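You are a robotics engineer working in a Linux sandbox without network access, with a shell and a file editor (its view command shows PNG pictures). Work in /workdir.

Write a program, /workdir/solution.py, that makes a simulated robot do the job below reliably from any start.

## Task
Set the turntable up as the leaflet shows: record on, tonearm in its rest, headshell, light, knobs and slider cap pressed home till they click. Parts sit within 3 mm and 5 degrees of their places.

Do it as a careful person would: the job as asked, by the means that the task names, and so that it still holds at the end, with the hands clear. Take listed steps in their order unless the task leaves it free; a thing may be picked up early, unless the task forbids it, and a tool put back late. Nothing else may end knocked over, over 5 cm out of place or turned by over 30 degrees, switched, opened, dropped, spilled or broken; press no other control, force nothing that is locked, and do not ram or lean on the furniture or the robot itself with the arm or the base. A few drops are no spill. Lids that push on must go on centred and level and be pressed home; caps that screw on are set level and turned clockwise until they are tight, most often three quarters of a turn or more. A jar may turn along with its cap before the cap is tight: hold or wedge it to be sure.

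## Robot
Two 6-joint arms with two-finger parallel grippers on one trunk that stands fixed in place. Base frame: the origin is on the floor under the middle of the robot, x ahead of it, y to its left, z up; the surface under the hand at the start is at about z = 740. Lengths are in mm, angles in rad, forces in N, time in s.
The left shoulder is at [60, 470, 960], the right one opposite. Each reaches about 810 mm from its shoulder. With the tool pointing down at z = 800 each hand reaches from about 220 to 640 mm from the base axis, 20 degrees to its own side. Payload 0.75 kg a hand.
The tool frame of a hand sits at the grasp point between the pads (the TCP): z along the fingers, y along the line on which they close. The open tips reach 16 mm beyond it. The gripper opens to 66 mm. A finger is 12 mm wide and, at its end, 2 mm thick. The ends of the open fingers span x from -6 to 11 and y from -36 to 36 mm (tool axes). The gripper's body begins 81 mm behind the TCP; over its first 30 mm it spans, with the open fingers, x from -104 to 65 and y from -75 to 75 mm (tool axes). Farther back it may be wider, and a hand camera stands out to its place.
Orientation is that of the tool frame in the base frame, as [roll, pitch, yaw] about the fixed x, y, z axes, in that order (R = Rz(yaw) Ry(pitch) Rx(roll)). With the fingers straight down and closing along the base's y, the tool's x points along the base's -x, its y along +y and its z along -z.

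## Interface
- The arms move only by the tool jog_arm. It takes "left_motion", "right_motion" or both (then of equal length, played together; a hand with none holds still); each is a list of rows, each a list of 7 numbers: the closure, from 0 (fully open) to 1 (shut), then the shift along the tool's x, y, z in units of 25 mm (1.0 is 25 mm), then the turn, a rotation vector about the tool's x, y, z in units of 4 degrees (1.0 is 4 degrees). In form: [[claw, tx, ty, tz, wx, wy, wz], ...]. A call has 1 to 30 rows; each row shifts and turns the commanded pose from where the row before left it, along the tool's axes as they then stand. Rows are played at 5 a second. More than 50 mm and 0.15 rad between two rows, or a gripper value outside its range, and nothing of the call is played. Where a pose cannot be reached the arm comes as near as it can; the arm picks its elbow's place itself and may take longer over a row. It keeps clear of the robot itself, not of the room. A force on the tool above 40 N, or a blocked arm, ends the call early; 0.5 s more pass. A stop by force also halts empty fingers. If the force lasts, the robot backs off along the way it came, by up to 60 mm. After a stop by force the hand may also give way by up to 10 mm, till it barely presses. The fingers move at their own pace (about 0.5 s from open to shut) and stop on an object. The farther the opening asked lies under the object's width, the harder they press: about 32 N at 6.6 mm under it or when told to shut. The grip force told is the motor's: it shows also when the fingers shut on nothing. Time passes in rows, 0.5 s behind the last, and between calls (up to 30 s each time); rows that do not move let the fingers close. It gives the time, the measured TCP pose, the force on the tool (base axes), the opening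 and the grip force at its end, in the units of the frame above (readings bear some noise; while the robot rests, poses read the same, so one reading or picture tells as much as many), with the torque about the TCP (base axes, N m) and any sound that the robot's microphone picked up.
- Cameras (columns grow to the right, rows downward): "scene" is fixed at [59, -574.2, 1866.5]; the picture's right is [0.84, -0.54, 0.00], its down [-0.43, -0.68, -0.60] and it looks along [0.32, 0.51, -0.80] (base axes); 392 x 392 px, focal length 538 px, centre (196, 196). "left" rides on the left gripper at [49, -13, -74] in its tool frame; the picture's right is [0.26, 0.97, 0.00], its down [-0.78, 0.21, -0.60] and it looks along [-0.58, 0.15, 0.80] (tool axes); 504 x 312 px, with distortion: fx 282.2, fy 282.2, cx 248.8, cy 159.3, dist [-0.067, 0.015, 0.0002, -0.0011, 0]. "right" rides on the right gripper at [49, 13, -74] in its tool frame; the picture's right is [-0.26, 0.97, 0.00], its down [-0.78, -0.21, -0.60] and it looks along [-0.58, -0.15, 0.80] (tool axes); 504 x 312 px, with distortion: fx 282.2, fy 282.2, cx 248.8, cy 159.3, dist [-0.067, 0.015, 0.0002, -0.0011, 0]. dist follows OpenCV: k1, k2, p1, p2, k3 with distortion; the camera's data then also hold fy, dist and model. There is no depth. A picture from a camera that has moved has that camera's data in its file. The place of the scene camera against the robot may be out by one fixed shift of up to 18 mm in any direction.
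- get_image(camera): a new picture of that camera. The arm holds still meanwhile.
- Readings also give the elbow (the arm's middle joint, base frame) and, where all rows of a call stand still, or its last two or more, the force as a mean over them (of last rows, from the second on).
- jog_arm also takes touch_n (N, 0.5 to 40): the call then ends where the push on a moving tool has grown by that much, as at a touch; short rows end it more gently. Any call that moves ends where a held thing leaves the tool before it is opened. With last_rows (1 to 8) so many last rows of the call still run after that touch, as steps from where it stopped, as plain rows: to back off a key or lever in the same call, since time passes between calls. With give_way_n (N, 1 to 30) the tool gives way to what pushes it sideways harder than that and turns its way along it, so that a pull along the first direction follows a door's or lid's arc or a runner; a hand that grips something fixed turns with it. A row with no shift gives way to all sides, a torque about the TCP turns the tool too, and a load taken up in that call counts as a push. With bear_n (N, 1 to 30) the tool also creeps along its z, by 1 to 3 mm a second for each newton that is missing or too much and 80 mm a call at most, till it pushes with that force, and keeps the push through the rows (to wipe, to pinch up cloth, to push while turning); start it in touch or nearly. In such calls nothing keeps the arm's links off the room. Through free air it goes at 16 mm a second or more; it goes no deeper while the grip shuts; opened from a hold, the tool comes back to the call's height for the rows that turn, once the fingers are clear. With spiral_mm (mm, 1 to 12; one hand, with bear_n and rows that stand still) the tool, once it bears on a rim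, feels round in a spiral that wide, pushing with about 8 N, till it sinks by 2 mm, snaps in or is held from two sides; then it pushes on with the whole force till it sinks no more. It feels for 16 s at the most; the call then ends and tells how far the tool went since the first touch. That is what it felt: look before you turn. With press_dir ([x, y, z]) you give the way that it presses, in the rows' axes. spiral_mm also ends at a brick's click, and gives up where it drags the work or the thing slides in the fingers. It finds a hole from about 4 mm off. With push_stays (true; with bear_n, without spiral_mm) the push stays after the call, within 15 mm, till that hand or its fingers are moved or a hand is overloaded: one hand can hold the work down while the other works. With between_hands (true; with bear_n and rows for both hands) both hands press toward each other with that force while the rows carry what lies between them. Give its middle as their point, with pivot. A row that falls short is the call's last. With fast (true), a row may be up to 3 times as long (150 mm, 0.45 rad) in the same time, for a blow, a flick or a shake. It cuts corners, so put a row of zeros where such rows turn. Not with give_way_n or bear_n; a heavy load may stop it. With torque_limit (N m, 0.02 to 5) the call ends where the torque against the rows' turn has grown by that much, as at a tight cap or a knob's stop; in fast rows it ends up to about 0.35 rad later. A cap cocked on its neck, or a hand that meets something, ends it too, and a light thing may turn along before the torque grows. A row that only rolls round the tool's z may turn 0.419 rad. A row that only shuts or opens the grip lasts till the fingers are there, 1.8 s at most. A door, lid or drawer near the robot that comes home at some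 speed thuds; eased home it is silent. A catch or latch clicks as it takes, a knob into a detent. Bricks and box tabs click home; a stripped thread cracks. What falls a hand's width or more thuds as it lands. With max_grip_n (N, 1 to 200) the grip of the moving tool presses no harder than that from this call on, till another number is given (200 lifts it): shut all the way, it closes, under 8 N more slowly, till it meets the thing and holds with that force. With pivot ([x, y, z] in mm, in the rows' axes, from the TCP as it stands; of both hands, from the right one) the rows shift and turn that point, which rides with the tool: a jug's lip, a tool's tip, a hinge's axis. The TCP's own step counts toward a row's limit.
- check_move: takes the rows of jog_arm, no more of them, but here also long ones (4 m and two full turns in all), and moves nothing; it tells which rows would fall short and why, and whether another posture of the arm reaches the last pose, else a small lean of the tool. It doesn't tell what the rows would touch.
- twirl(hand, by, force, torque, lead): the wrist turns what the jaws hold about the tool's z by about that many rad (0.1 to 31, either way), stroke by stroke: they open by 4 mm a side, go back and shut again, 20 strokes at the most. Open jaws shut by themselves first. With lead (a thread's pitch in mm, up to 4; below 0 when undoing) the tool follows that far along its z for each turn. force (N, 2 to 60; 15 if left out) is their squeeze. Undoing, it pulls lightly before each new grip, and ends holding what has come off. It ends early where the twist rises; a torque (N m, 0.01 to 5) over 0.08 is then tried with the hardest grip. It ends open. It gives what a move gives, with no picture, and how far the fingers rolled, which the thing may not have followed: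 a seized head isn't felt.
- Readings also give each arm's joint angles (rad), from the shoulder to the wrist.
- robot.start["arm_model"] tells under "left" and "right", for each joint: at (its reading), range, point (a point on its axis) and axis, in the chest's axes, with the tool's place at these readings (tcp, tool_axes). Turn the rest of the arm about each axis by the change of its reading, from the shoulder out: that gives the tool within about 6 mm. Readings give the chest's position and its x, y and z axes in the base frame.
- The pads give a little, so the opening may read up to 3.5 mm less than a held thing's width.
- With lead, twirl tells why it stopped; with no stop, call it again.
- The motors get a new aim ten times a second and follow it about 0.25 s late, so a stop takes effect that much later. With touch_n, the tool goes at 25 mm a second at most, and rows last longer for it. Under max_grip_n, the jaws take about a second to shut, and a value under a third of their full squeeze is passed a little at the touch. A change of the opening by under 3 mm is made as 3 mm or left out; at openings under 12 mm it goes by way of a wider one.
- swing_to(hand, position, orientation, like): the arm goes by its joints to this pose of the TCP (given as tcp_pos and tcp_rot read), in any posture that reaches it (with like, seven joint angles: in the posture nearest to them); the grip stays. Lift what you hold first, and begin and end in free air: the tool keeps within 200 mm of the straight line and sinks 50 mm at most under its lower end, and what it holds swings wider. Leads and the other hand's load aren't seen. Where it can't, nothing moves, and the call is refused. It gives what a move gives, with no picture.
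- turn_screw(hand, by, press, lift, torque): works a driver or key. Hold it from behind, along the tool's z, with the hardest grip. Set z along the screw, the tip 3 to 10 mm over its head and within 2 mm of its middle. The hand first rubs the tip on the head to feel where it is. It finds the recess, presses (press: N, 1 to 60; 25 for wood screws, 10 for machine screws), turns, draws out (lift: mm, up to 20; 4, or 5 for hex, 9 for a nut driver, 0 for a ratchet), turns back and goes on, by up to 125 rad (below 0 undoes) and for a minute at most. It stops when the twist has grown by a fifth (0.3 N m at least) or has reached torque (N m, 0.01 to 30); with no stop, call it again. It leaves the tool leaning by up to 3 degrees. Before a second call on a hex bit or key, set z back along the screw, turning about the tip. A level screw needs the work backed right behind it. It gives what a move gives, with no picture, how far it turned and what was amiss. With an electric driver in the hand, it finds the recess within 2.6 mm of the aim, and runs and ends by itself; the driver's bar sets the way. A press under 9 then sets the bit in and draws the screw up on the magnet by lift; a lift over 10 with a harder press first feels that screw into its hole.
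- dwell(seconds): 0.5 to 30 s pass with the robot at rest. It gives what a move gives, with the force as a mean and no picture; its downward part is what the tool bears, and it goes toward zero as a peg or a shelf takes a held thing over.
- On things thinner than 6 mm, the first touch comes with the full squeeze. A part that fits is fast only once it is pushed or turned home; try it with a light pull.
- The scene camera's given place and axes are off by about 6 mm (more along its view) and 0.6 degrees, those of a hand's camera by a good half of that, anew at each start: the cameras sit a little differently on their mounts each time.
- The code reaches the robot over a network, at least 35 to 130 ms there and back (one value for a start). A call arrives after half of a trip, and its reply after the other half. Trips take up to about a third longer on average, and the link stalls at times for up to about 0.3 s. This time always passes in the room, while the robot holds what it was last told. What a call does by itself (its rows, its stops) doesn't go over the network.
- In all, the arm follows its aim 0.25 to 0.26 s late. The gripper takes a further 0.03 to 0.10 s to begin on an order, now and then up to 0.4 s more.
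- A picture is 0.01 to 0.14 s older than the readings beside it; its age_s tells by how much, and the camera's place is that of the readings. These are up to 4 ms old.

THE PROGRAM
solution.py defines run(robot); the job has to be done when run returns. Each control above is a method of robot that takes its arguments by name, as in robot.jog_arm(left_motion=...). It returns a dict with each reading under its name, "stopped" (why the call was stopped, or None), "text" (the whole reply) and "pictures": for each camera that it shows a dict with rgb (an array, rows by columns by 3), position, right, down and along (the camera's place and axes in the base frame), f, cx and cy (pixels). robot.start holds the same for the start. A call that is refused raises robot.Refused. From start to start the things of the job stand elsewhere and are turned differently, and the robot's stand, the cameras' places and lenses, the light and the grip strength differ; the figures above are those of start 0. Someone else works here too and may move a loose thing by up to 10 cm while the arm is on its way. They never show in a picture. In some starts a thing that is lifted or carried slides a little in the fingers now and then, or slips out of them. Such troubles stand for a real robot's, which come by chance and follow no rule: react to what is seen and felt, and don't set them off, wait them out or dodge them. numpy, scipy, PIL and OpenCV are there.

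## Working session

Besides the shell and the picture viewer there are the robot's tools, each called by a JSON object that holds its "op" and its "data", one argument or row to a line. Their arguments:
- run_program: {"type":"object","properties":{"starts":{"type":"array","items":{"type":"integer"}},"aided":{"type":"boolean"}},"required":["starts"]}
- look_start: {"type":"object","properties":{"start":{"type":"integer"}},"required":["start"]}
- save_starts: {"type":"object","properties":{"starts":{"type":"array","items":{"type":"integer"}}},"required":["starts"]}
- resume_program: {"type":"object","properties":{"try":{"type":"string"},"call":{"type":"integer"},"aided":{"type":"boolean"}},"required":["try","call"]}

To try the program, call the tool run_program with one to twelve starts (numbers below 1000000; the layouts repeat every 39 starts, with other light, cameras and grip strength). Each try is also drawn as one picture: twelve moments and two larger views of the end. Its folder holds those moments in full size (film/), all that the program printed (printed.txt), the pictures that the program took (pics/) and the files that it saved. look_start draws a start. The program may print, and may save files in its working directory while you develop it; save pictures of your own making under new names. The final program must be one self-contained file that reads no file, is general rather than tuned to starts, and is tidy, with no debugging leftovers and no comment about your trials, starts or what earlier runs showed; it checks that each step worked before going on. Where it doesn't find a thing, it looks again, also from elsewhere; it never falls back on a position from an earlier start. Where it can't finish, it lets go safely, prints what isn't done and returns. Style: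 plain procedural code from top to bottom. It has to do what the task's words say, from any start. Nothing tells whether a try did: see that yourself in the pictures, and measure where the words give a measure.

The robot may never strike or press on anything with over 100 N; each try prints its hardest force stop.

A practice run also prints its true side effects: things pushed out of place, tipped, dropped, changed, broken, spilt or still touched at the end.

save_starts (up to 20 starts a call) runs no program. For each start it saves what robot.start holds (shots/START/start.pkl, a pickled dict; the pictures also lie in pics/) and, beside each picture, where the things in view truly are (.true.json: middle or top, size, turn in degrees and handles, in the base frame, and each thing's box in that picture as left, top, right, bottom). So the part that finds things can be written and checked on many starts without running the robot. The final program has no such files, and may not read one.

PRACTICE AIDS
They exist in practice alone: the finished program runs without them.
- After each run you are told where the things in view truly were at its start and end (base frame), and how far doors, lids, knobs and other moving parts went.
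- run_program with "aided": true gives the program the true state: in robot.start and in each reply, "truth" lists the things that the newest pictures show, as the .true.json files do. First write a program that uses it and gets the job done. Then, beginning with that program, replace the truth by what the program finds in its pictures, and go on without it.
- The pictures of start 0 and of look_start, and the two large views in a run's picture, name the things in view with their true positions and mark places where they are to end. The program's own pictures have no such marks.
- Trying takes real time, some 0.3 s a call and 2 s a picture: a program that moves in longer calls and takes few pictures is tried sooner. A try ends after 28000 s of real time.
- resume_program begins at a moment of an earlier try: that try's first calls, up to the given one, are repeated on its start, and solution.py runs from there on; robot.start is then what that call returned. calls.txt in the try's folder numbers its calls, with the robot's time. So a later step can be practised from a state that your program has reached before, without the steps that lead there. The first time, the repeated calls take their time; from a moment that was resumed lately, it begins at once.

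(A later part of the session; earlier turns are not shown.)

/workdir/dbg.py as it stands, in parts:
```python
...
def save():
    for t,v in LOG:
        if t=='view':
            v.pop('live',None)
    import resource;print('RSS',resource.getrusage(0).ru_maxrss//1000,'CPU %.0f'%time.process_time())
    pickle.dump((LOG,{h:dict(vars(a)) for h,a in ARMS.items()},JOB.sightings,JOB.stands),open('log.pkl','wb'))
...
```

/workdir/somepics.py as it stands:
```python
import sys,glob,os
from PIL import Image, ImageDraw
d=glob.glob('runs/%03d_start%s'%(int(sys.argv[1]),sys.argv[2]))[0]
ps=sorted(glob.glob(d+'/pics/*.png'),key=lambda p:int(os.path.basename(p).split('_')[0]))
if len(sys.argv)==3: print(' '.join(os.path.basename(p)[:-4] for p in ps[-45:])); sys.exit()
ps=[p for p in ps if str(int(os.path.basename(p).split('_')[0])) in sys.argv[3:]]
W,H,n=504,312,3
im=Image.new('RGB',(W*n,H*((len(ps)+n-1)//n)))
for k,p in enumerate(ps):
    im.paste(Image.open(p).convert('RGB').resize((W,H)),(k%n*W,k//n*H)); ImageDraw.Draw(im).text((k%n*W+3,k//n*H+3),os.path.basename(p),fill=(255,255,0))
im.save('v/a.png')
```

{"op": "run_program", "data": {
  "starts": [359,360,361,362,363,364,365,366,367,368,369,370]
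}}

```text
start 359: the program ran to its end; ended at 1101 s after 628 calls; force stops 0; side effects: none; picture: runs/070_start359/film.png
truly, at the start (base frame, mm): turntable base middle [497.0, 24.0, 780.0], turned -97.0 degrees; spindle hub middle [305.0, 169.0, 761.0], turned -101.0 degrees; platter middle [338.0, 327.0, 747.0], turned 23.0 degrees; slipmat middle [518.0, 320.0, 832.0], turned -80.0 degrees; single adapter middle [327.0, 87.0, 748.0], turned -140.0 degrees; vinyl record middle [575.0, 330.0, 835.0], turned -80.0 degrees; tonearm middle [538.0, -206.0, 753.0], turned -84.0 degrees; counterweight middle [475.0, -308.0, 770.0], turned -78.0 degrees; headshell middle [313.0, -218.0, 749.0], turned -57.0 degrees; target light middle [672.0, -269.0, 747.0], turned -161.0 degrees; red knob middle [329.0, -112.0, 749.0], turned -86.0 degrees; yellow knob middle [323.0, -30.0, 749.0], turned 113.0 degrees; blue knob middle [311.0, -324.0, 749.0], turned -48.0 degrees; slider cap middle [422.0, -221.0, 747.0], turned -129.0 degrees; parts block middle [499.0, -302.0, 750.0], turned -78.0 degrees; record rack middle [547.0, 325.0, 760.0], turned -80.0 degrees
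truly, at the end (base frame, mm): turntable base middle [496.0, 24.0, 780.0], turned -97.0 degrees; spindle hub middle [516.0, 86.0, 808.0], turned 124.0 degrees; platter middle [516.0, 86.0, 799.0], turned -109.0 degrees; slipmat middle [516.0, 86.0, 808.0], turned 63.0 degrees; single adapter middle [516.0, 86.0, 817.0], turned -139.0 degrees; vinyl record middle [515.0, 87.0, 810.0], turned 36.0 degrees; tonearm middle [514.0, -37.0, 810.0], turned -97.0 degrees; headshell middle [422.0, -25.0, 812.0], turned -98.0 degrees; target light middle [412.0, 30.0, 813.0], turned -170.0 degrees; red knob middle [553.0, -110.0, 797.0], turned -23.0 degrees; yellow knob middle [503.0, -104.0, 797.0], turned 86.0 degrees; blue knob middle [454.0, -98.0, 797.0], turned -174.0 degrees; slider cap middle [402.0, -92.0, 796.0], turned -98.0 degrees
The turntable is set up.

start 360: the program ran to its end; ended at 1177 s after 664 calls; force stops 0; side effects: none; picture: runs/070_start360/film.png
truly, at the start (base frame, mm): turntable base middle [439.0, 19.0, 780.0], turned -85.0 degrees; spindle hub middle [240.0, 156.0, 761.0], turned -10.0 degrees; platter middle [289.0, 309.0, 747.0], turned -58.0 degrees; slipmat middle [465.0, 333.0, 832.0], turned -106.0 degrees; single adapter middle [266.0, 88.0, 748.0], turned -76.0 degrees; vinyl record middle [521.0, 317.0, 835.0], turned -106.0 degrees; tonearm middle [491.0, -197.0, 753.0], turned -79.0 degrees; counterweight middle [452.0, -292.0, 770.0], turned -80.0 degrees; headshell middle [248.0, -74.0, 749.0], turned -78.0 degrees; target light middle [243.0, 28.0, 747.0], turned 165.0 degrees; red knob middle [366.0, -390.0, 749.0], turned -136.0 degrees; yellow knob middle [315.0, -187.0, 749.0],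 turned 47.0 degrees; blue knob middle [253.0, -251.0, 749.0], turned 92.0 degrees; slider cap middle [253.0, -21.0, 747.0], turned 111.0 degrees; record rack middle [493.0, 325.0, 760.0], turned -106.0 degrees; parts block middle [477.0, -287.0, 750.0], turned -80.0 degrees
truly, at the end (base frame, mm): turntable base middle [438.0, 18.0, 780.0], turned -86.0 degrees; spindle hub middle [445.0, 83.0, 808.0], turned -145.0 degrees; slipmat middle [445.0, 83.0, 808.0], turned 40.0 degrees; single adapter middle [445.0, 83.0, 817.0], turned -112.0 degrees; vinyl record middle [445.0, 84.0, 810.0], turned 44.0 degrees; tonearm middle [467.0, -37.0, 810.0], turned -86.0 degrees; headshell middle [374.0, -44.0, 812.0], turned -86.0 degrees; target light middle [354.0, 9.0, 813.0], turned 178.0 degrees; blue knob middle [420.0, -109.0, 797.0], turned -44.0 degrees
The turntable is set up.

start 361: the program ran to its end; ended at 1294 s after 714 calls; force stops 0; side effects: none; picture: runs/070_start361/film.png
truly, at the start (base frame, mm): turntable base middle [540.0, 65.0, 780.0], turned -82.0 degrees; spindle hub middle [357.0, 152.0, 761.0], turned -109.0 degrees; platter middle [412.0, 383.0, 747.0], turned -8.0 degrees; slipmat middle [549.0, 373.0, 832.0], turned -92.0 degrees; single adapter middle [362.0, -94.0, 748.0], turned 85.0 degrees; vinyl record middle [607.0, 372.0, 835.0], turned -92.0 degrees; tonearm middle [534.0, -145.0, 753.0], turned -91.0 degrees; counterweight middle [488.0, -221.0, 770.0], turned -93.0 degrees; headshell middle [334.0, -33.0, 749.0], turned -112.0 degrees; target light middle [295.0, -211.0, 747.0], turned 98.0 degrees; red knob middle [420.0, -168.0, 749.0], turned -123.0 degrees; yellow knob middle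 [368.0, 80.0, 749.0], turned 57.0 degrees; blue knob middle [367.0, 257.0, 749.0], turned 114.0 degrees; slider cap middle [386.0, -255.0, 747.0], turned -178.0 degrees; record rack middle [579.0, 373.0, 760.0], turned -92.0 degrees; parts block middle [513.0, -221.0, 750.0], turned -93.0 degrees
truly, at the end (base frame, mm): turntable base middle [515.0, 42.0, 780.0], turned -79.0 degrees; spindle hub middle [515.0, 107.0, 808.0], turned -23.0 degrees; platter middle [515.0, 107.0, 799.0], turned 138.0 degrees; single adapter middle [515.0, 107.0, 817.0], turned 105.0 degrees; vinyl record middle [516.0, 107.0, 810.0], turned 53.0 degrees; tonearm middle [550.0, -10.0, 810.0], turned -79.0 degrees; counterweight middle [601.0, 0.0, 816.0], turned -79.0 degrees; headshell middle [459.0, -28.0, 812.0], turned -79.0 degrees; target light middle [433.0, 22.0, 813.0], turned -142.0 degrees; red knob middle [609.0, -68.0, 797.0], turned 169.0 degrees; yellow knob middle [560.0, -78.0, 797.0], turned 51.0 degrees; blue knob middle [511.0, -87.0, 797.0], turned -155.0 degrees; slider cap middle [460.0, -97.0, 796.0], turned -79.0 degrees
The turntable is set up.

start 362: the program ran to its end; ended at 1230 s after 713 calls; force stops 0; side effects: none; picture: runs/070_start362/film.png
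truly, at the start (base frame, mm): turntable base middle [541.0, 132.0, 780.0], turned -88.0 degrees; spindle hub middle [354.0, 282.0, 761.0], turned 12.0 degrees; platter middle [408.0, 429.0, 747.0], turned -177.0 degrees; slipmat middle [614.0, 415.0, 832.0], turned -73.0 degrees; single adapter middle [375.0, 49.0, 748.0], turned -144.0 degrees; vinyl record middle [670.0, 432.0, 835.0], turned -73.0 degrees; tonearm middle [592.0, -73.0, 753.0], turned -85.0 degrees; counterweight middle [577.0, -166.0, 770.0], turned -89.0 degrees; headshell middle [392.0, -83.0, 749.0], turned -95.0 degrees; target light middle [480.0, -231.0, 747.0], turned -64.0 degrees; red knob middle [312.0, 107.0, 749.0], turned -115.0 degrees; yellow knob middle [289.0, -66.0, 749.0], turned 2.0 degrees; blue knob middle [451.0, -290.0, 749.0], turned 63.0 degrees; slider cap middle [352.0, -123.0, 747.0], turned 71.0 degrees; parts block middle [602.0, -165.0, 750.0], turned -89.0 degrees
truly, at the end (base frame, mm): turntable base middle [539.0, 133.0, 780.0], turned -88.0 degrees; spindle hub middle [550.0, 197.0, 808.0], turned -95.0 degrees; slipmat middle [550.0, 197.0, 808.0], turned 29.0 degrees; single adapter middle [550.0, 197.0, 817.0], turned -121.0 degrees; vinyl record middle [549.0, 197.0, 810.0], turned -103.0 degrees; tonearm middle [566.0, 75.0, 810.0], turned -88.0 degrees; counterweight middle [618.0, 77.0, 816.0], turned 92.0 degrees; headshell middle [473.0, 71.0, 812.0], turned -87.0 degrees; target light middle [455.0, 126.0, 813.0], turned -118.0 degrees; red knob middle [615.0, 9.0, 797.0], turned -171.0 degrees; yellow knob middle [565.0, 7.0, 797.0], turned 67.0 degrees; blue knob middle [515.0, 6.0, 797.0], turned -5.0 degrees
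The turntable is set up.

start 363: the program ran to its end; ended at 1192 s after 667 calls; force stops 0; side effects: none; picture: runs/070_start363/film.png
truly, at the start (base frame, mm): turntable base middle [405.0, -74.0, 780.0], turned -90.0 degrees; spindle hub middle [228.0, 132.0, 761.0], turned 85.0 degrees; platter middle [288.0, 291.0, 747.0], turned -60.0 degrees; slipmat middle [462.0, 227.0, 832.0], turned -97.0 degrees; single adapter middle [210.0, 13.0, 748.0], turned -129.0 degrees; vinyl record middle [519.0, 220.0, 835.0], turned -97.0 degrees; tonearm middle [418.0, -311.0, 753.0], turned -58.0 degrees; counterweight middle [372.0, -412.0, 770.0], turned -95.0 degrees; headshell middle [206.0, -204.0, 749.0], turned -96.0 degrees; red knob middle [253.0, -288.0, 749.0], turned -5.0 degrees; yellow knob middle [255.0, -59.0, 749.0], turned -175.0 degrees; blue knob middle [290.0, -425.0, 749.0], turned 66.0 degrees; slider cap middle [265.0, -122.0, 747.0], turned 168.0 degrees; parts block middle [397.0, -414.0, 750.0], turned -95.0 degrees; record rack middle [491.0, 223.0, 760.0], turned -97.0 degrees; leaflet middle [714.0, -14.0, 873.0], turned -96.0 degrees
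truly, at the end (base frame, mm): turntable base middle [405.0, -74.0, 780.0], turned -90.0 degrees; spindle hub middle [417.0, -9.0, 808.0], turned -65.0 degrees; single adapter middle [417.0, -9.0, 817.0], turned 131.0 degrees; vinyl record middle [416.0, -9.0, 810.0], turned -134.0 degrees; tonearm middle [430.0, -131.0, 810.0], turned -90.0 degrees; counterweight middle [483.0, -131.0, 816.0], turned 90.0 degrees; headshell middle [337.0, -131.0, 812.0], turned -90.0 degrees; target light middle [321.0, -78.0, 813.0], turned -104.0 degrees; red knob middle [478.0, -199.0, 797.0], turned -165.0 degrees; yellow knob middle [428.0, -199.0, 797.0], turned -115.0 degrees; blue knob middle [378.0, -200.0, 797.0], turned 96.0 degrees; slider cap middle [326.0, -200.0, 796.0], turned -90.0 degrees; parts block middle [397.0, -414.0, 750.0], turned -95.0 degrees
The turntable is set up.

start 364: the program ran to its end; ended at 1143 s after 637 calls; force stops 0; side effects: none; picture: runs/070_start364/film.png
truly, at the start (base frame, mm): turntable base middle [415.0, -30.0, 780.0], turned -90.0 degrees; spindle hub middle [235.0, 141.0, 761.0], turned -72.0 degrees; platter middle [283.0, 287.0, 747.0], turned 90.0 degrees; slipmat middle [466.0, 241.0, 832.0], turned -83.0 degrees; single adapter middle [232.0, 56.0, 748.0], turned 20.0 degrees; vinyl record middle [524.0, 248.0, 835.0], turned -83.0 degrees; tonearm middle [529.0, -249.0, 753.0], turned -73.0 degrees; counterweight middle [496.0, -334.0, 770.0], turned -88.0 degrees; headshell middle [241.0, -140.0, 749.0], turned -97.0 degrees; target light middle [336.0, -255.0, 747.0], turned 80.0 degrees; red knob middle [322.0, -366.0, 749.0], turned 21.0 degrees; yellow knob middle [560.0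, -95.0, 749.0], turned -36.0 degrees; blue knob middle [241.0, -80.0, 749.0], turned -101.0 degrees; slider cap middle [329.0, -421.0, 747.0], turned 175.0 degrees; parts block middle [521.0, -332.0, 750.0], turned -88.0 degrees; record rack middle [496.0, 245.0, 760.0], turned -83.0 degrees
truly, at the end (base frame, mm): turntable base middle [415.0, -30.0, 780.0], turned -90.0 degrees; spindle hub middle [427.0, 34.0, 808.0], turned 100.0 degrees; slipmat middle [427.0, 34.0, 808.0], turned 36.0 degrees; single adapter middle [427.0, 34.0, 817.0], turned 81.0 degrees; vinyl record middle [426.0, 35.0, 810.0], turned 28.0 degrees; tonearm middle [440.0, -88.0, 810.0], turned -90.0 degrees; counterweight middle [493.0, -88.0, 816.0], turned 90.0 degrees; headshell middle [347.0, -88.0, 812.0], turned -90.0 degrees; target light middle [331.0, -34.0, 813.0], turned -134.0 degrees; red knob middle [487.0, -156.0, 797.0], turned -99.0 degrees; yellow knob middle [437.0, -156.0, 797.0], turned 52.0 degrees; blue knob middle [387.0, -156.0, 797.0], turned -120.0 degrees; slider cap middle [335.0, -156.0, 796.0], turned -90.0 degrees
The turntable is set up.

start 365: the program ran to its end; ended at 1153 s after 672 calls; force stops 0; side effects: none; picture: runs/070_start365/film.png
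truly, at the start (base frame, mm): turntable base middle [469.0, -47.0, 780.0], turned 91.0 degrees; spindle hub middle [302.0, -130.0, 761.0], turned 53.0 degrees; platter middle [294.0, 348.0, 747.0], turned 120.0 degrees; slipmat middle [555.0, 236.0, 832.0], turned -83.0 degrees; single adapter middle [229.0, -230.0, 748.0], turned 14.0 degrees; vinyl record middle [612.0, 244.0, 835.0], turned -83.0 degrees; tonearm middle [445.0, -248.0, 753.0], turned -82.0 degrees; counterweight middle [440.0, -323.0, 770.0], turned -89.0 degrees; headshell middle [211.0, -153.0, 749.0], turned -120.0 degrees; target light middle [420.0, -433.0, 747.0], turned 123.0 degrees; red knob middle [292.0, -20.0, 749.0], turned 67.0 degrees; yellow knob middle [379.0, -351.0, 749.0], turned 88.0 degrees; blue knob middle [306.0, 94.0, 749.0], turned -81.0 degrees; slider cap middle [369.0, -401.0, 747.0], turned -105.0 degrees; parts block middle [465.0, -322.0, 750.0], turned -89.0 degrees
truly, at the end (base frame, mm): turntable base middle [468.0, -47.0, 780.0], turned 92.0 degrees; platter middle [457.0, -112.0, 799.0], turned -159.0 degrees; single adapter middle [457.0, -111.0, 817.0], turned 59.0 degrees; vinyl record middle [457.0, -111.0, 810.0], turned -107.0 degrees; tonearm middle [441.0, 10.0, 810.0], turned 91.0 degrees; counterweight middle [388.0, 9.0, 816.0], turned -89.0 degrees; headshell middle [534.0, 12.0, 812.0], turned 91.0 degrees; target light middle [551.0, -41.0, 813.0], turned -163.0 degrees; red knob middle [392.0, 77.0, 797.0], turned 80.0 degrees; yellow knob middle [442.0, 78.0, 797.0], turned -59.0 degrees; blue knob middle [492.0, 80.0, 797.0], turned -44.0 degrees; slider cap middle [544.0, 81.0, 796.0], turned 91.0 degrees
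The turntable is set up.

start 366: the program ran to its end; ended at 1053 s after 609 calls; force stops 0; side effects: none; picture: runs/070_start366/film.png
truly, at the start (base frame, mm): turntable base middle [542.0, -29.0, 780.0], turned -93.0 degrees; spindle hub middle [349.0, 207.0, 761.0], turned 36.0 degrees; platter middle [403.0, 363.0, 747.0], turned 6.0 degrees; slipmat middle [538.0, 256.0, 832.0], turned -83.0 degrees; single adapter middle [368.0, 10.0, 748.0], turned 110.0 degrees; vinyl record middle [596.0, 262.0, 835.0], turned -83.0 degrees; tonearm middle [598.0, -254.0, 753.0], turned -83.0 degrees; counterweight middle [465.0, -335.0, 770.0], turned -90.0 degrees; headshell middle [448.0, -256.0, 749.0], turned -72.0 degrees; target light middle [311.0, -204.0, 747.0], turned 165.0 degrees; red knob middle [358.0, -355.0, 749.0], turned 107.0 degrees; yellow knob middle [335.0, -284.0, 749.0], turned -80.0 degrees; blue knob middle [310.0, -87.0, 749.0], turned -17.0 degrees; slider cap middle [473.0, -434.0, 747.0], turned 138.0 degrees; parts block middle [490.0, -334.0, 750.0], turned -90.0 degrees
truly, at the end (base frame, mm): turntable base middle [542.0, -29.0, 780.0], turned -93.0 degrees; spindle hub middle [557.0, 34.0, 808.0], turned 151.0 degrees; platter middle [557.0, 34.0, 799.0], turned -135.0 degrees; slipmat middle [557.0, 34.0, 808.0], turned 27.0 degrees; single adapter middle [557.0, 34.0, 817.0], turned 158.0 degrees; vinyl record middle [556.0, 35.0, 810.0], turned 28.0 degrees; tonearm middle [564.0, -88.0, 810.0], turned -92.0 degrees; counterweight middle [618.0, -91.0, 816.0], turned 88.0 degrees; target light middle [458.0, -29.0, 813.0], turned -145.0 degrees; red knob middle [608.0, -158.0, 797.0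], turned -43.0 degrees; yellow knob middle [558.0, -156.0, 797.0], turned 78.0 degrees; blue knob middle [508.0, -154.0, 797.0], turned -39.0 degrees; slider cap middle [456.0, -151.0, 796.0], turned -94.0 degrees
The turntable is set up.

start 367: the program ran to its end; ended at 1375 s after 768 calls; force stops 0; side effects: none; picture: runs/070_start367/film.png
truly, at the start (base frame, mm): turntable base middle [476.0, -38.0, 780.0], turned 91.0 degrees; spindle hub middle [273.0, 117.0, 761.0], turned -67.0 degrees; platter middle [341.0, 301.0, 747.0], turned 130.0 degrees; slipmat middle [501.0, 257.0, 832.0], turned -99.0 degrees; single adapter middle [286.0, 26.0, 748.0], turned 58.0 degrees; vinyl record middle [559.0, 248.0, 835.0], turned -99.0 degrees; tonearm middle [507.0, -241.0, 753.0], turned -95.0 degrees; counterweight middle [541.0, -344.0, 770.0], turned -60.0 degrees; target light middle [375.0, -396.0, 747.0], turned 19.0 degrees; red knob middle [363.0, -246.0, 749.0], turned -94.0 degrees; yellow knob middle [321.0, -272.0, 749.0], turned 80.0 degrees; blue knob middle [329.0, -67.0, 749.0], turned 155.0 degrees; slider cap middle [267.0, -307.0, 747.0], turned -111.0 degrees; parts block middle [562.0, -331.0, 750.0], turned -60.0 degrees; record rack middle [531.0, 252.0, 760.0], turned -99.0 degrees
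truly, at the end (base frame, mm): turntable base middle [474.0, -37.0, 780.0], turned 91.0 degrees; platter middle [463.0, -101.0, 799.0], turned -29.0 degrees; single adapter middle [463.0, -101.0, 817.0], turned 29.0 degrees; vinyl record middle [463.0, -101.0, 810.0], turned -126.0 degrees; tonearm middle [449.0, 20.0, 810.0], turned 91.0 degrees; counterweight middle [396.0, 20.0, 816.0], turned -89.0 degrees; headshell middle [542.0, 22.0, 812.0], turned 91.0 degrees; target light middle [558.0, -32.0, 813.0], turned -163.0 degrees; red knob middle [400.0, 88.0, 797.0], turned 167.0 degrees; yellow knob middle [450.0, 89.0, 797.0], turned -67.0 degrees; blue knob middle [500.0, 89.0, 797.0], turned 179.0 degrees; slider cap middle [552.0, 90.0, 796.0], turned 91.0 degrees
The turntable is set up.

start 368: the program ran to its end; ended at 1118 s after 636 calls; force stops 0; side effects: none; picture: runs/070_start368/film.png
truly, at the start (base frame, mm): turntable base middle [445.0, -78.0, 780.0], turned -90.0 degrees; spindle hub middle [263.0, -23.0, 761.0], turned -104.0 degrees; platter middle [305.0, 213.0, 747.0], turned -2.0 degrees; slipmat middle [448.0, 250.0, 832.0], turned -99.0 degrees; single adapter middle [209.0, -241.0, 748.0], turned -154.0 degrees; vinyl record middle [506.0, 241.0, 835.0], turned -99.0 degrees; tonearm middle [485.0, -322.0, 753.0], turned -104.0 degrees; counterweight middle [423.0, -417.0, 770.0], turned -99.0 degrees; headshell middle [268.0, -303.0, 749.0], turned -120.0 degrees; target light middle [264.0, -452.0, 747.0], turned 32.0 degrees; red knob middle [293.0, -130.0, 749.0], turned -139.0 degrees; yellow knob middle [207.0, -173.0, 749.0], turned -110.0 degrees; blue knob middle [238.0, -126.0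, 749.0], turned 29.0 degrees; slider cap middle [434.0, -511.0, 747.0], turned 179.0 degrees; parts block middle [448.0, -421.0, 750.0], turned -99.0 degrees; record rack middle [477.0, 245.0, 760.0], turned -99.0 degrees
truly, at the end (base frame, mm): turntable base middle [437.0, -122.0, 780.0], turned -89.0 degrees; platter middle [448.0, -58.0, 799.0], turned 102.0 degrees; single adapter middle [448.0, -57.0, 817.0], turned 76.0 degrees; vinyl record middle [448.0, -57.0, 810.0], turned 39.0 degrees; tonearm middle [463.0, -180.0, 810.0], turned -89.0 degrees; counterweight middle [516.0, -178.0, 816.0], turned 91.0 degrees; headshell middle [370.0, -181.0, 812.0], turned -89.0 degrees; target light middle [353.0, -128.0, 813.0], turned -129.0 degrees; red knob middle [512.0, -247.0, 797.0], turned 109.0 degrees; yellow knob middle [462.0, -247.0, 797.0], turned 98.0 degrees; blue knob middle [412.0, -248.0, 797.0], turned 138.0 degrees; slider cap middle [360.0, -249.0, 796.0], turned -88.0 degrees
The turntable is set up.

start 369: the program ran to its end; ended at 1103 s after 646 calls; force stops 0; side effects: none; picture: runs/070_start369/film.png
truly, at the start (base frame, mm): turntable base middle [439.0, 122.0, 780.0], turned -87.0 degrees; spindle hub middle [245.0, 296.0, 761.0], turned -76.0 degrees; platter middle [295.0, 468.0, 747.0], turned -18.0 degrees; slipmat middle [522.0, 414.0, 832.0], turned -120.0 degrees; single adapter middle [282.0, 107.0, 748.0], turned -92.0 degrees; vinyl record middle [573.0, 386.0, 835.0], turned -120.0 degrees; tonearm middle [433.0, -81.0, 753.0], turned -86.0 degrees; counterweight middle [479.0, -161.0, 770.0], turned -118.0 degrees; headshell middle [311.0, -124.0, 749.0], turned -82.0 degrees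; target light middle [653.0, -245.0, 747.0], turned 162.0 degrees; red knob middle [254.0, 169.0, 749.0], turned 107.0 degrees; yellow knob middle [229.0, 227.0, 749.0], turned 67.0 degrees; blue knob middle [417.0, -252.0, 749.0], turned -165.0 degrees; slider cap middle [208.0, 35.0, 747.0], turned -48.0 degrees; parts block middle [501.0, -172.0, 750.0], turned -118.0 degrees
truly, at the end (base frame, mm): turntable base middle [439.0, 122.0, 780.0], turned -87.0 degrees; spindle hub middle [448.0, 186.0, 808.0], turned 54.0 degrees; platter middle [448.0, 186.0, 799.0], turned -148.0 degrees; single adapter middle [448.0, 186.0, 817.0], turned 120.0 degrees; vinyl record middle [448.0, 187.0, 810.0], turned 43.0 degrees; tonearm middle [466.0, 65.0, 810.0], turned -88.0 degrees; counterweight middle [519.0, 67.0, 816.0], turned -88.0 degrees; target light middle [355.0, 114.0, 813.0], turned -84.0 degrees; red knob middle [516.0, -1.0, 797.0], turned -152.0 degrees; yellow knob middle [466.0, -3.0, 797.0], turned -131.0 degrees
The turntable is set up.

start 370: the program ran to its end; ended at 1211 s after 677 calls; force stops 0; side effects: none; picture: runs/070_start370/film.png
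truly, at the start (base frame, mm): turntable base middle [415.0, -16.0, 780.0], turned -91.0 degrees; spindle hub middle [240.0, 180.0, 761.0], turned -3.0 degrees; platter middle [272.0, 332.0, 747.0], turned 172.0 degrees; slipmat middle [451.0, 254.0, 832.0], turned -78.0 degrees; single adapter middle [251.0, -73.0, 748.0], turned 142.0 degrees; vinyl record middle [508.0, 266.0, 835.0], turned -78.0 degrees; tonearm middle [476.0, -231.0, 753.0], turned -96.0 degrees; counterweight middle [469.0, -317.0, 770.0], turned -115.0 degrees; headshell middle [249.0, -129.0, 749.0], turned -83.0 degrees; target light middle [574.0, -64.0, 747.0], turned -118.0 degrees; red knob middle [324.0, -318.0, 749.0], turned -87.0 degrees; yellow knob middle [213.0, 68.0, 749.0], turned -92.0 degrees; blue knob middle [267.0, 81.0, 749.0], turned -35.0 degrees; slider cap middle [285.0, -263.0, 747.0], turned 26.0 degrees; record rack middle [480.0, 260.0, 760.0], turned -78.0 degrees; leaflet middle [690.0, -8.0, 873.0], turned -84.0 degrees
truly, at the end (base frame, mm): turntable base middle [392.0, 1.0, 780.0], turned -100.0 degrees; spindle hub middle [415.0, 62.0, 808.0], turned -137.0 degrees; platter middle [415.0, 62.0, 799.0], turned 4.0 degrees; slipmat middle [415.0, 62.0, 808.0], turned 24.0 degrees; single adapter middle [415.0, 62.0, 817.0], turned -155.0 degrees; vinyl record middle [414.0, 62.0, 810.0], turned 29.0 degrees; tonearm middle [406.0, -60.0, 810.0], turned -99.0 degrees; counterweight middle [459.0, -69.0, 816.0], turned -99.0 degrees; headshell middle [315.0, -45.0, 812.0], turned -99.0 degrees; target light middle [308.0, 11.0, 813.0], turned -91.0 degrees; red knob middle [441.0, -135.0, 797.0], turned 35.0 degrees; yellow knob middle [392.0, -127.0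, 797.0], turned -20.0 degrees; blue knob middle [343.0, -118.0, 797.0], turned -52.0 degrees; slider cap middle [291.0, -109.0, 796.0], turned -101.0 degrees
The turntable is set up.
```

```bash
cd /workdir && cmp solution.py final_069.py && cat meas.py && head -2 e64.txt && cat > e70.txt <<'E'
359 496,24,-97 ada=516,86,817 rec=515,87,810 ta=514,-37,810,-97 hs=422,-25,812,-98 light=412,30,813 red=553,-110,797 yel=503,-104,797 blue=454,-98,797 cap=402,-92,796,-98
360 438,18,-86 ada=445,83,817 rec=445,84,810 ta=467,-37,810,-86 hs=374,-44,812,-86 light=354,9,813 blue=420,-109,797
361 515,42,-79 ada=515,107,817 rec=516,107,810 ta=550,-10,810,-79 cw=601,0,816 hs=459,-28,812,-79 light=433,22,813 red=609,-68,797 yel=560,-78,797 blue=511,-87,797 cap=460,-97,796,-79
362 539,133,-88 ada=550,197,817 rec=549,197,810 ta=566,75,810,-88 cw=618,77,816 hs=473,71,812,-87 light=455,126,813 red=615,9,797 yel=565,7,797 blue=515,6,797
363 405,-74,-90 ada=417,-9,817 rec=416,-9,810 ta=430,-131,810,-90 cw=483,-131,816 hs=337,-131,812,-90 light=321,-78,813 red=478,-199,797 yel=428,-199,797 blue=378,-200,797 cap=326,-200,796,-90
364 415,-30,-90 ada=427,34,817 rec=426,35,810 ta=440,-88,810,-90 cw=493,-88,816 hs=347,-88,812,-90 light=331,-34,813 red=487,-156,797 yel=437,-156,797 blue=387,-156,797 cap=335,-156,796,-90
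365 468,-47,92 ada=457,-111,817 rec=457,-111,810 ta=441,10,810,91 cw=388,9,816 hs=534,12,812,91 light=551,-41,813 red=392,77,797 yel=442,78,797 blue=492,80,797 cap=544,81,796,91
366 542,-29,-93 ada=557,34,817 rec=556,35,810 ta=564,-88,810,-92 cw=618,-91,816 light=458,-29,813 red=608,-158,797 yel=558,-156,797 blue=508,-154,797 cap=456,-151,796,-94
367 474,-37,91 ada=463,-101,817 rec=463,-101,810 ta=449,20,810,91 cw=396,20,816 hs=542,22,812,91 light=558,-32,813 red=400,88,797 yel=450,89,797 blue=500,89,797 cap=552,90,796,91
368 437,-122,-89 ada=448,-57,817 rec=448,-57,810 ta=463,-180,810,-89 cw=516,-178,816 hs=370,-181,812,-89 light=353,-128,813 red=512,-247,797 yel=462,-247,797 blue=412,-248,797 cap=360,-249,796,-88
369 439,122,-87 ada=448,186,817 rec=448,187,810 ta=466,65,810,-88 cw=519,67,816 light=355,114,813 red=516,-1,797 yel=466,-3,797
370 392,1,-100 ada=415,62,817 rec=414,62,810 ta=406,-60,810,-99 cw=459,-69,816 hs=315,-45,812,-99 light=308,11,813 red=441,-135,797 yel=392,-127,797 blue=343,-118,797 cap=291,-109,796,-101
E
python meas.py e70.txt; for s in 359 360 362 366 369; do echo $s; python somepics.py 070 $s | tr ' ' '\n' | tail -8 | tr '\n' ' '; echo; done
```

```text
import sys,numpy as np
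sys.path.insert(0,'.')
import solution as S
S.describe_parts()
nom={'rec':(-64,12),'ada':(-64,12),'light':(4,-84),'red':(126,72),'yel':(126,22),'blue':(126,-28),'cap':(126,-80),'cw':None,'hs':None,'ta':None}
for k,n in (('cw','counterweight'),('hs','headshell'),('ta','tonearm')):
    P=S.apply(S.PARTS[n].seat,S.SHAPES[n]['points']); nom[k]=((P.min(0)+P.max(0))/2)[:2]
nom['hs'][0]=58
Z={'rec':810,'ada':817,'light':812.5,'red':797,'yel':797,'blue':797,'cap':796,'cw':816,'hs':811.6,'ta':810}
print({k:np.round(v,1) for k,v in nom.items()})
for l in open(sys.argv[1]):
    w=l.split()
    if not w: continue
    b=np.array([float(x) for x in w[1].split(',')]);c,s=np.cos(np.radians(b[2])),np.sin(np.radians(b[2]))
    out={}
    for it in w[2:]:
        k,v=it.split('=');v=np.array([float(x) for x in v.split(',')])
        d=v[:2]-b[:2];p=np.array([c*d[0]+s*d[1],-s*d[0]+c*d[1]])
        out[k]=(np.r_[p-nom[k],v[2]-Z[k]], ((v[3]-b[2]+90)%180-90) if len(v)>3 else 0)
    print(w[0],' '.join('%s %.1f%s'%(k,np.linalg.norm(e),'/%d°'%t if t else '') for k,(e,t) in out.items()))
339 404,-25,-88 ada=414,39,817 rec=414,40,810 ta=431,-82,810,-89 cw=484,-81,816 hs=338,-84,812,-88 light=321,-32,813 red=480,-149,797 yel=430,-150,797 blue=380,-152,797 cap=328,-154,796,-88
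340 414,69,-84 ada=419,135,817 rec=419,135,810 ta=445,14,810,-83 cw=497,20,816 hs=352,4,812,-84 light=331,57,813 red=499,-48,797 yel=449,-54,797 blue=399,-59,797 cap=347,-64,796,-85
{'rec': array([-64,  12]), 'ada': array([-64,  12]), 'light': array([  4, -84]), 'red': array([126,  72]), 'yel': array([126,  22]), 'blue': array([126, -28]), 'cap': array([126, -80]), 'cw': array([58., 78.]), 'hs': array([ 58. , -68.2]), 'ta': array([58. , 24.5])}
359 ada 0.3 rec 1.2 ta 0.9 hs 0.9/-1° light 0.6 red 0.9 yel 0.6 blue 1.2 cap 1.0/-1°
360 ada 0.6 rec 1.4 ta 1.3 hs 0.7 light 1.1 blue 1.3
361 ada 0.4 rec 1.4 ta 0.3 cw 1.6 hs 0.4 light 0.6 red 0.7 yel 0.8 blue 0.6 cap 0.5
362 ada 1.3 rec 0.4 ta 1.0 cw 1.2 hs 1.7/1° light 0.5 red 0.7 yel 0.9 blue 0.4
363 ada 1.0 rec 1.4 ta 1.1 cw 1.0 hs 1.1 light 0.5 red 1.4 yel 1.4 blue 1.0 cap 1.0
364 ada 0.0 rec 1.4 ta 0.5 cw 0.0 hs 0.4 light 0.5 red 0.0 yel 0.0 blue 0.0 cap 0.0
365 ada 1.3 rec 1.3 ta 0.5/-1° cw 0.8 hs 1.4/-1° light 1.3 red 0.7 yel 0.4 blue 0.4 cap 0.8/-1°
366 ada 0.4 rec 1.5 ta 0.6/1° cw 1.1 light 0.6 red 0.9 yel 0.6 blue 0.8 cap 0.6/-1°
367 ada 0.2 rec 0.2 ta 0.8 cw 1.1 hs 1.0 light 0.7 red 0.3 yel 0.4 blue 0.5 cap 0.4
368 ada 0.8 rec 0.8 ta 0.7 cw 0.6 hs 0.5 light 0.7 red 0.9 yel 1.0 blue 0.9 cap 0.9/1°
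369 ada 0.7 rec 0.6 ta 0.6/-1° cw 1.5 light 0.7 red 1.8 yel 1.6
370 ada 0.1 rec 0.9 ta 0.4/1° cw 0.7 hs 0.8/1° light 1.0 red 0.6 yel 0.2 blue 0.5 cap 0.4/-1°
359
634_right 641_right 646_right 648_right 668_right 673_right 676_right 679_left 
360
682_left 686_right 690_right 691_left 707_left 710_right 714_right 719_left 
362
709_right 725_right 729_left 732_left 739_left 752_left 766_left 770_left 
366
624_left 629_left 630_right 644_right 651_right 654_right 657_right 660_left 
369
666_left 667_right 683_right 687_left 690_left 693_left 696_left 699_left 
```

```bash
cd /workdir && python - <<'E'
import glob,os
from PIL import Image, ImageDraw
rows=[]
im=Image.new('RGB',(504*3,312*5))
for r,s in enumerate((359,360,362,366,369)):
    ps=sorted(glob.glob(f'runs/070_start{s}/pics/*.png'),key=lambda p:int(os.path.basename(p).split('_')[0]))[-3:]
    for k,p in enumerate(ps):
        im.paste(Image.open(p).convert('RGB'),(k*504,r*312));ImageDraw.Draw(im).text((k*504+3,r*312+3),f'{s} '+os.path.basename(p),fill=(255,255,0))
im.save('v/a.png')
E
```

```text
(no output)
```

View /workdir/v/a.png

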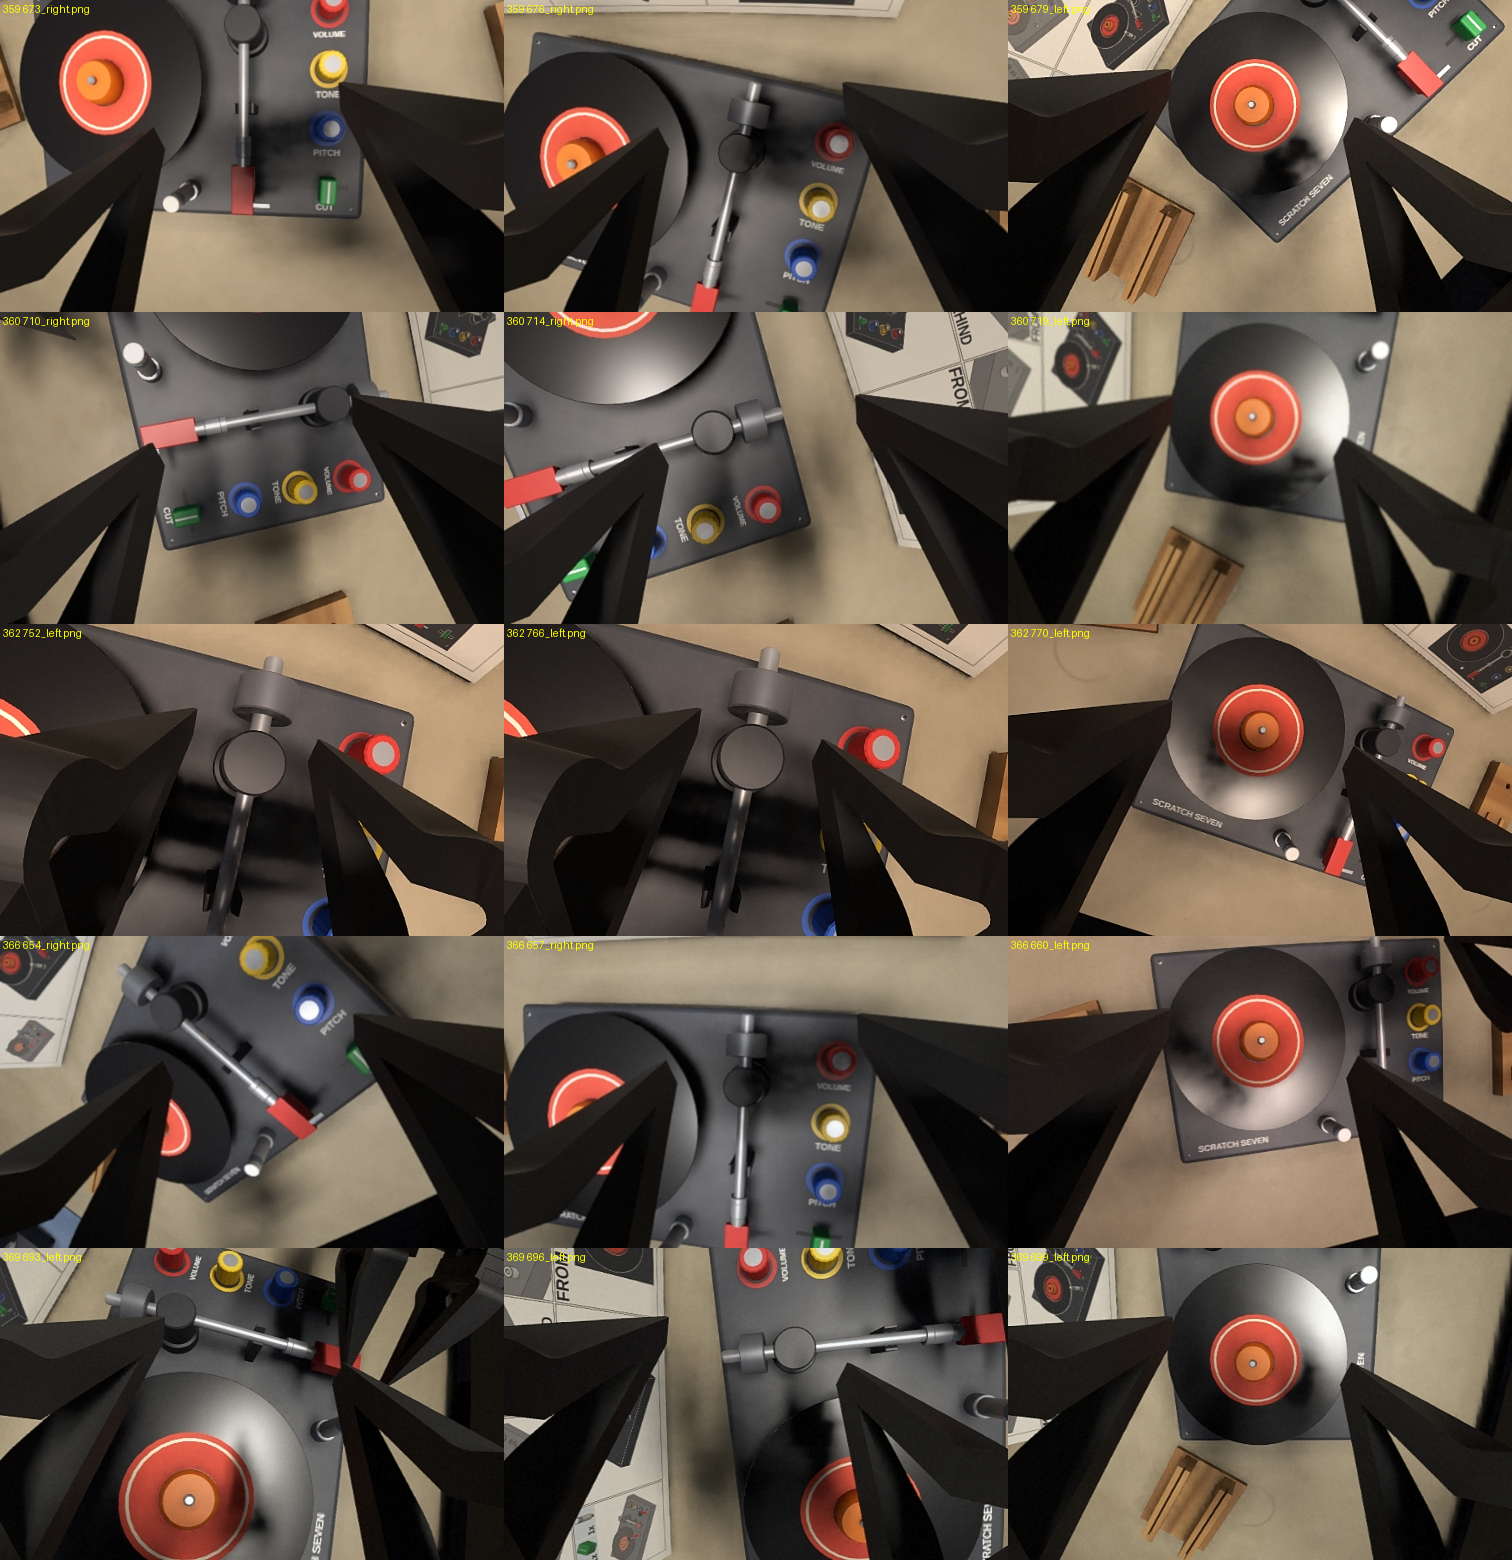

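```bash
cd /workdir && python somepics.py 070 362 709 725 729 732 739 770; ls runs/070_start362; cut -d' ' -f4- runs/070_start362/calls.txt | sort | uniq -c; grep -l -iE "left the tool|thud" runs/070_start*/*.txt; grep -nE "#" solution.py | grep -viE "# -----" | cut -c1-150; grep -niE "trial|debug|earlier run|start [0-9]|truth" solution.py
```

```text
calls.txt
film
film.png
pics
printed.txt
solution.py
    123 get_image
    469 jog_arm
    118 swing_to
17:# The arms: waist, shoulder, elbow, forearm, wrist and roll.
42:# How far off the mount, the six links and the camera may be: three shifts and three turns each.
46:# For each colour, how redness, yellowness and brightness drop at its outer edge, and how much any edge counts.
54:# The ranges of hue, saturation and brightness of the things' colours, with the table at TABLE_TINT.
65:# The turntable's base, in its own frame: x toward the controls, y toward the back.
82:# Spots on the table to look at, ways to look at them (distance and sight line),
83:# and views of the base (spot, distance, and side, tilt and spin of the tool).
187:# A shape is a list of convex solids and printed lines. Each is cut into short edges that carry
188:# the normals of the faces beside them, a point on their inner side and the colour found there.
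388:# Each part's frame has z up as the part is to sit; the counterweight's z is its bore.
1580:# A stop is a pose of a part, with all the stances in which a hand can hold it there.
1581:# A leg takes the part from one stop to another in one hand and with one hold.
636:        trial = z[:, None] + size * rng.normal(size=(len(z), 30, z.shape[1]))
637:        trial[:, 0] = z
638:        rating = rate(trial.reshape(-1, z.shape[1])).reshape(len(z), -1)
639:        z, score = trial[np.arange(len(z)), rating.argmax(1)], rating.max(1)
```

View /workdir/v/a.png

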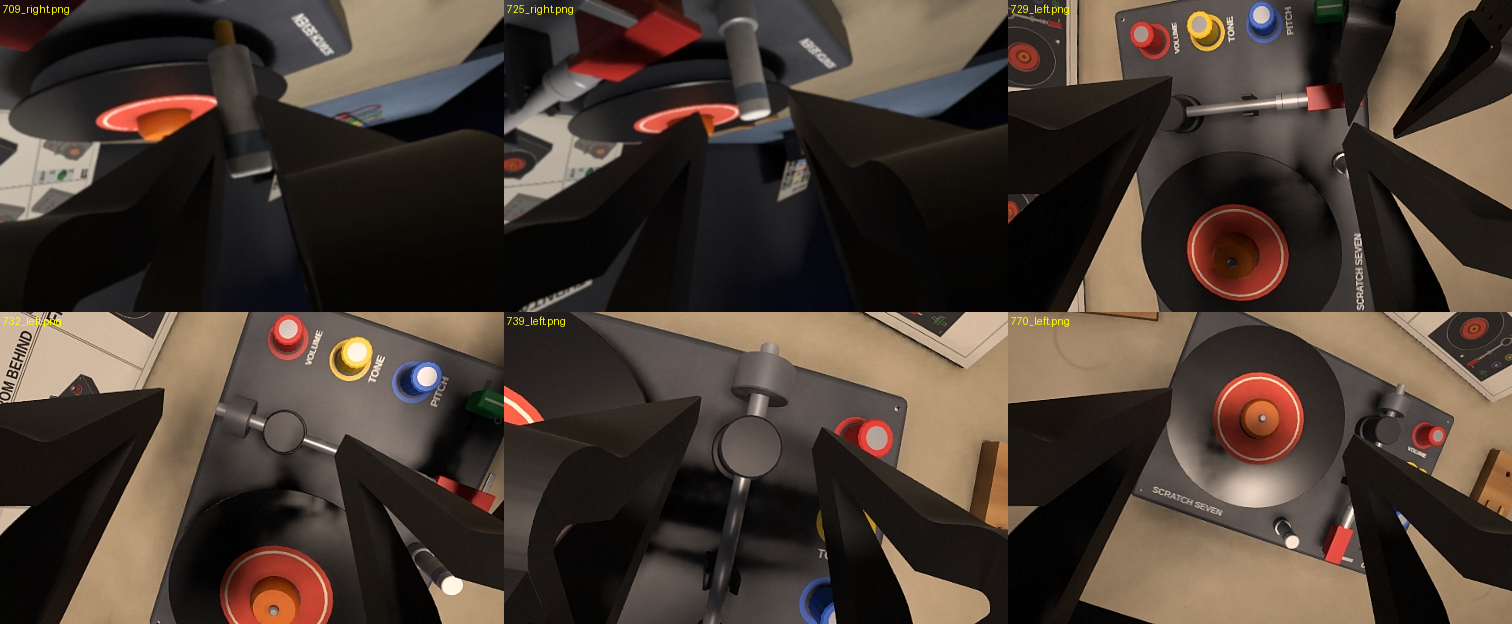

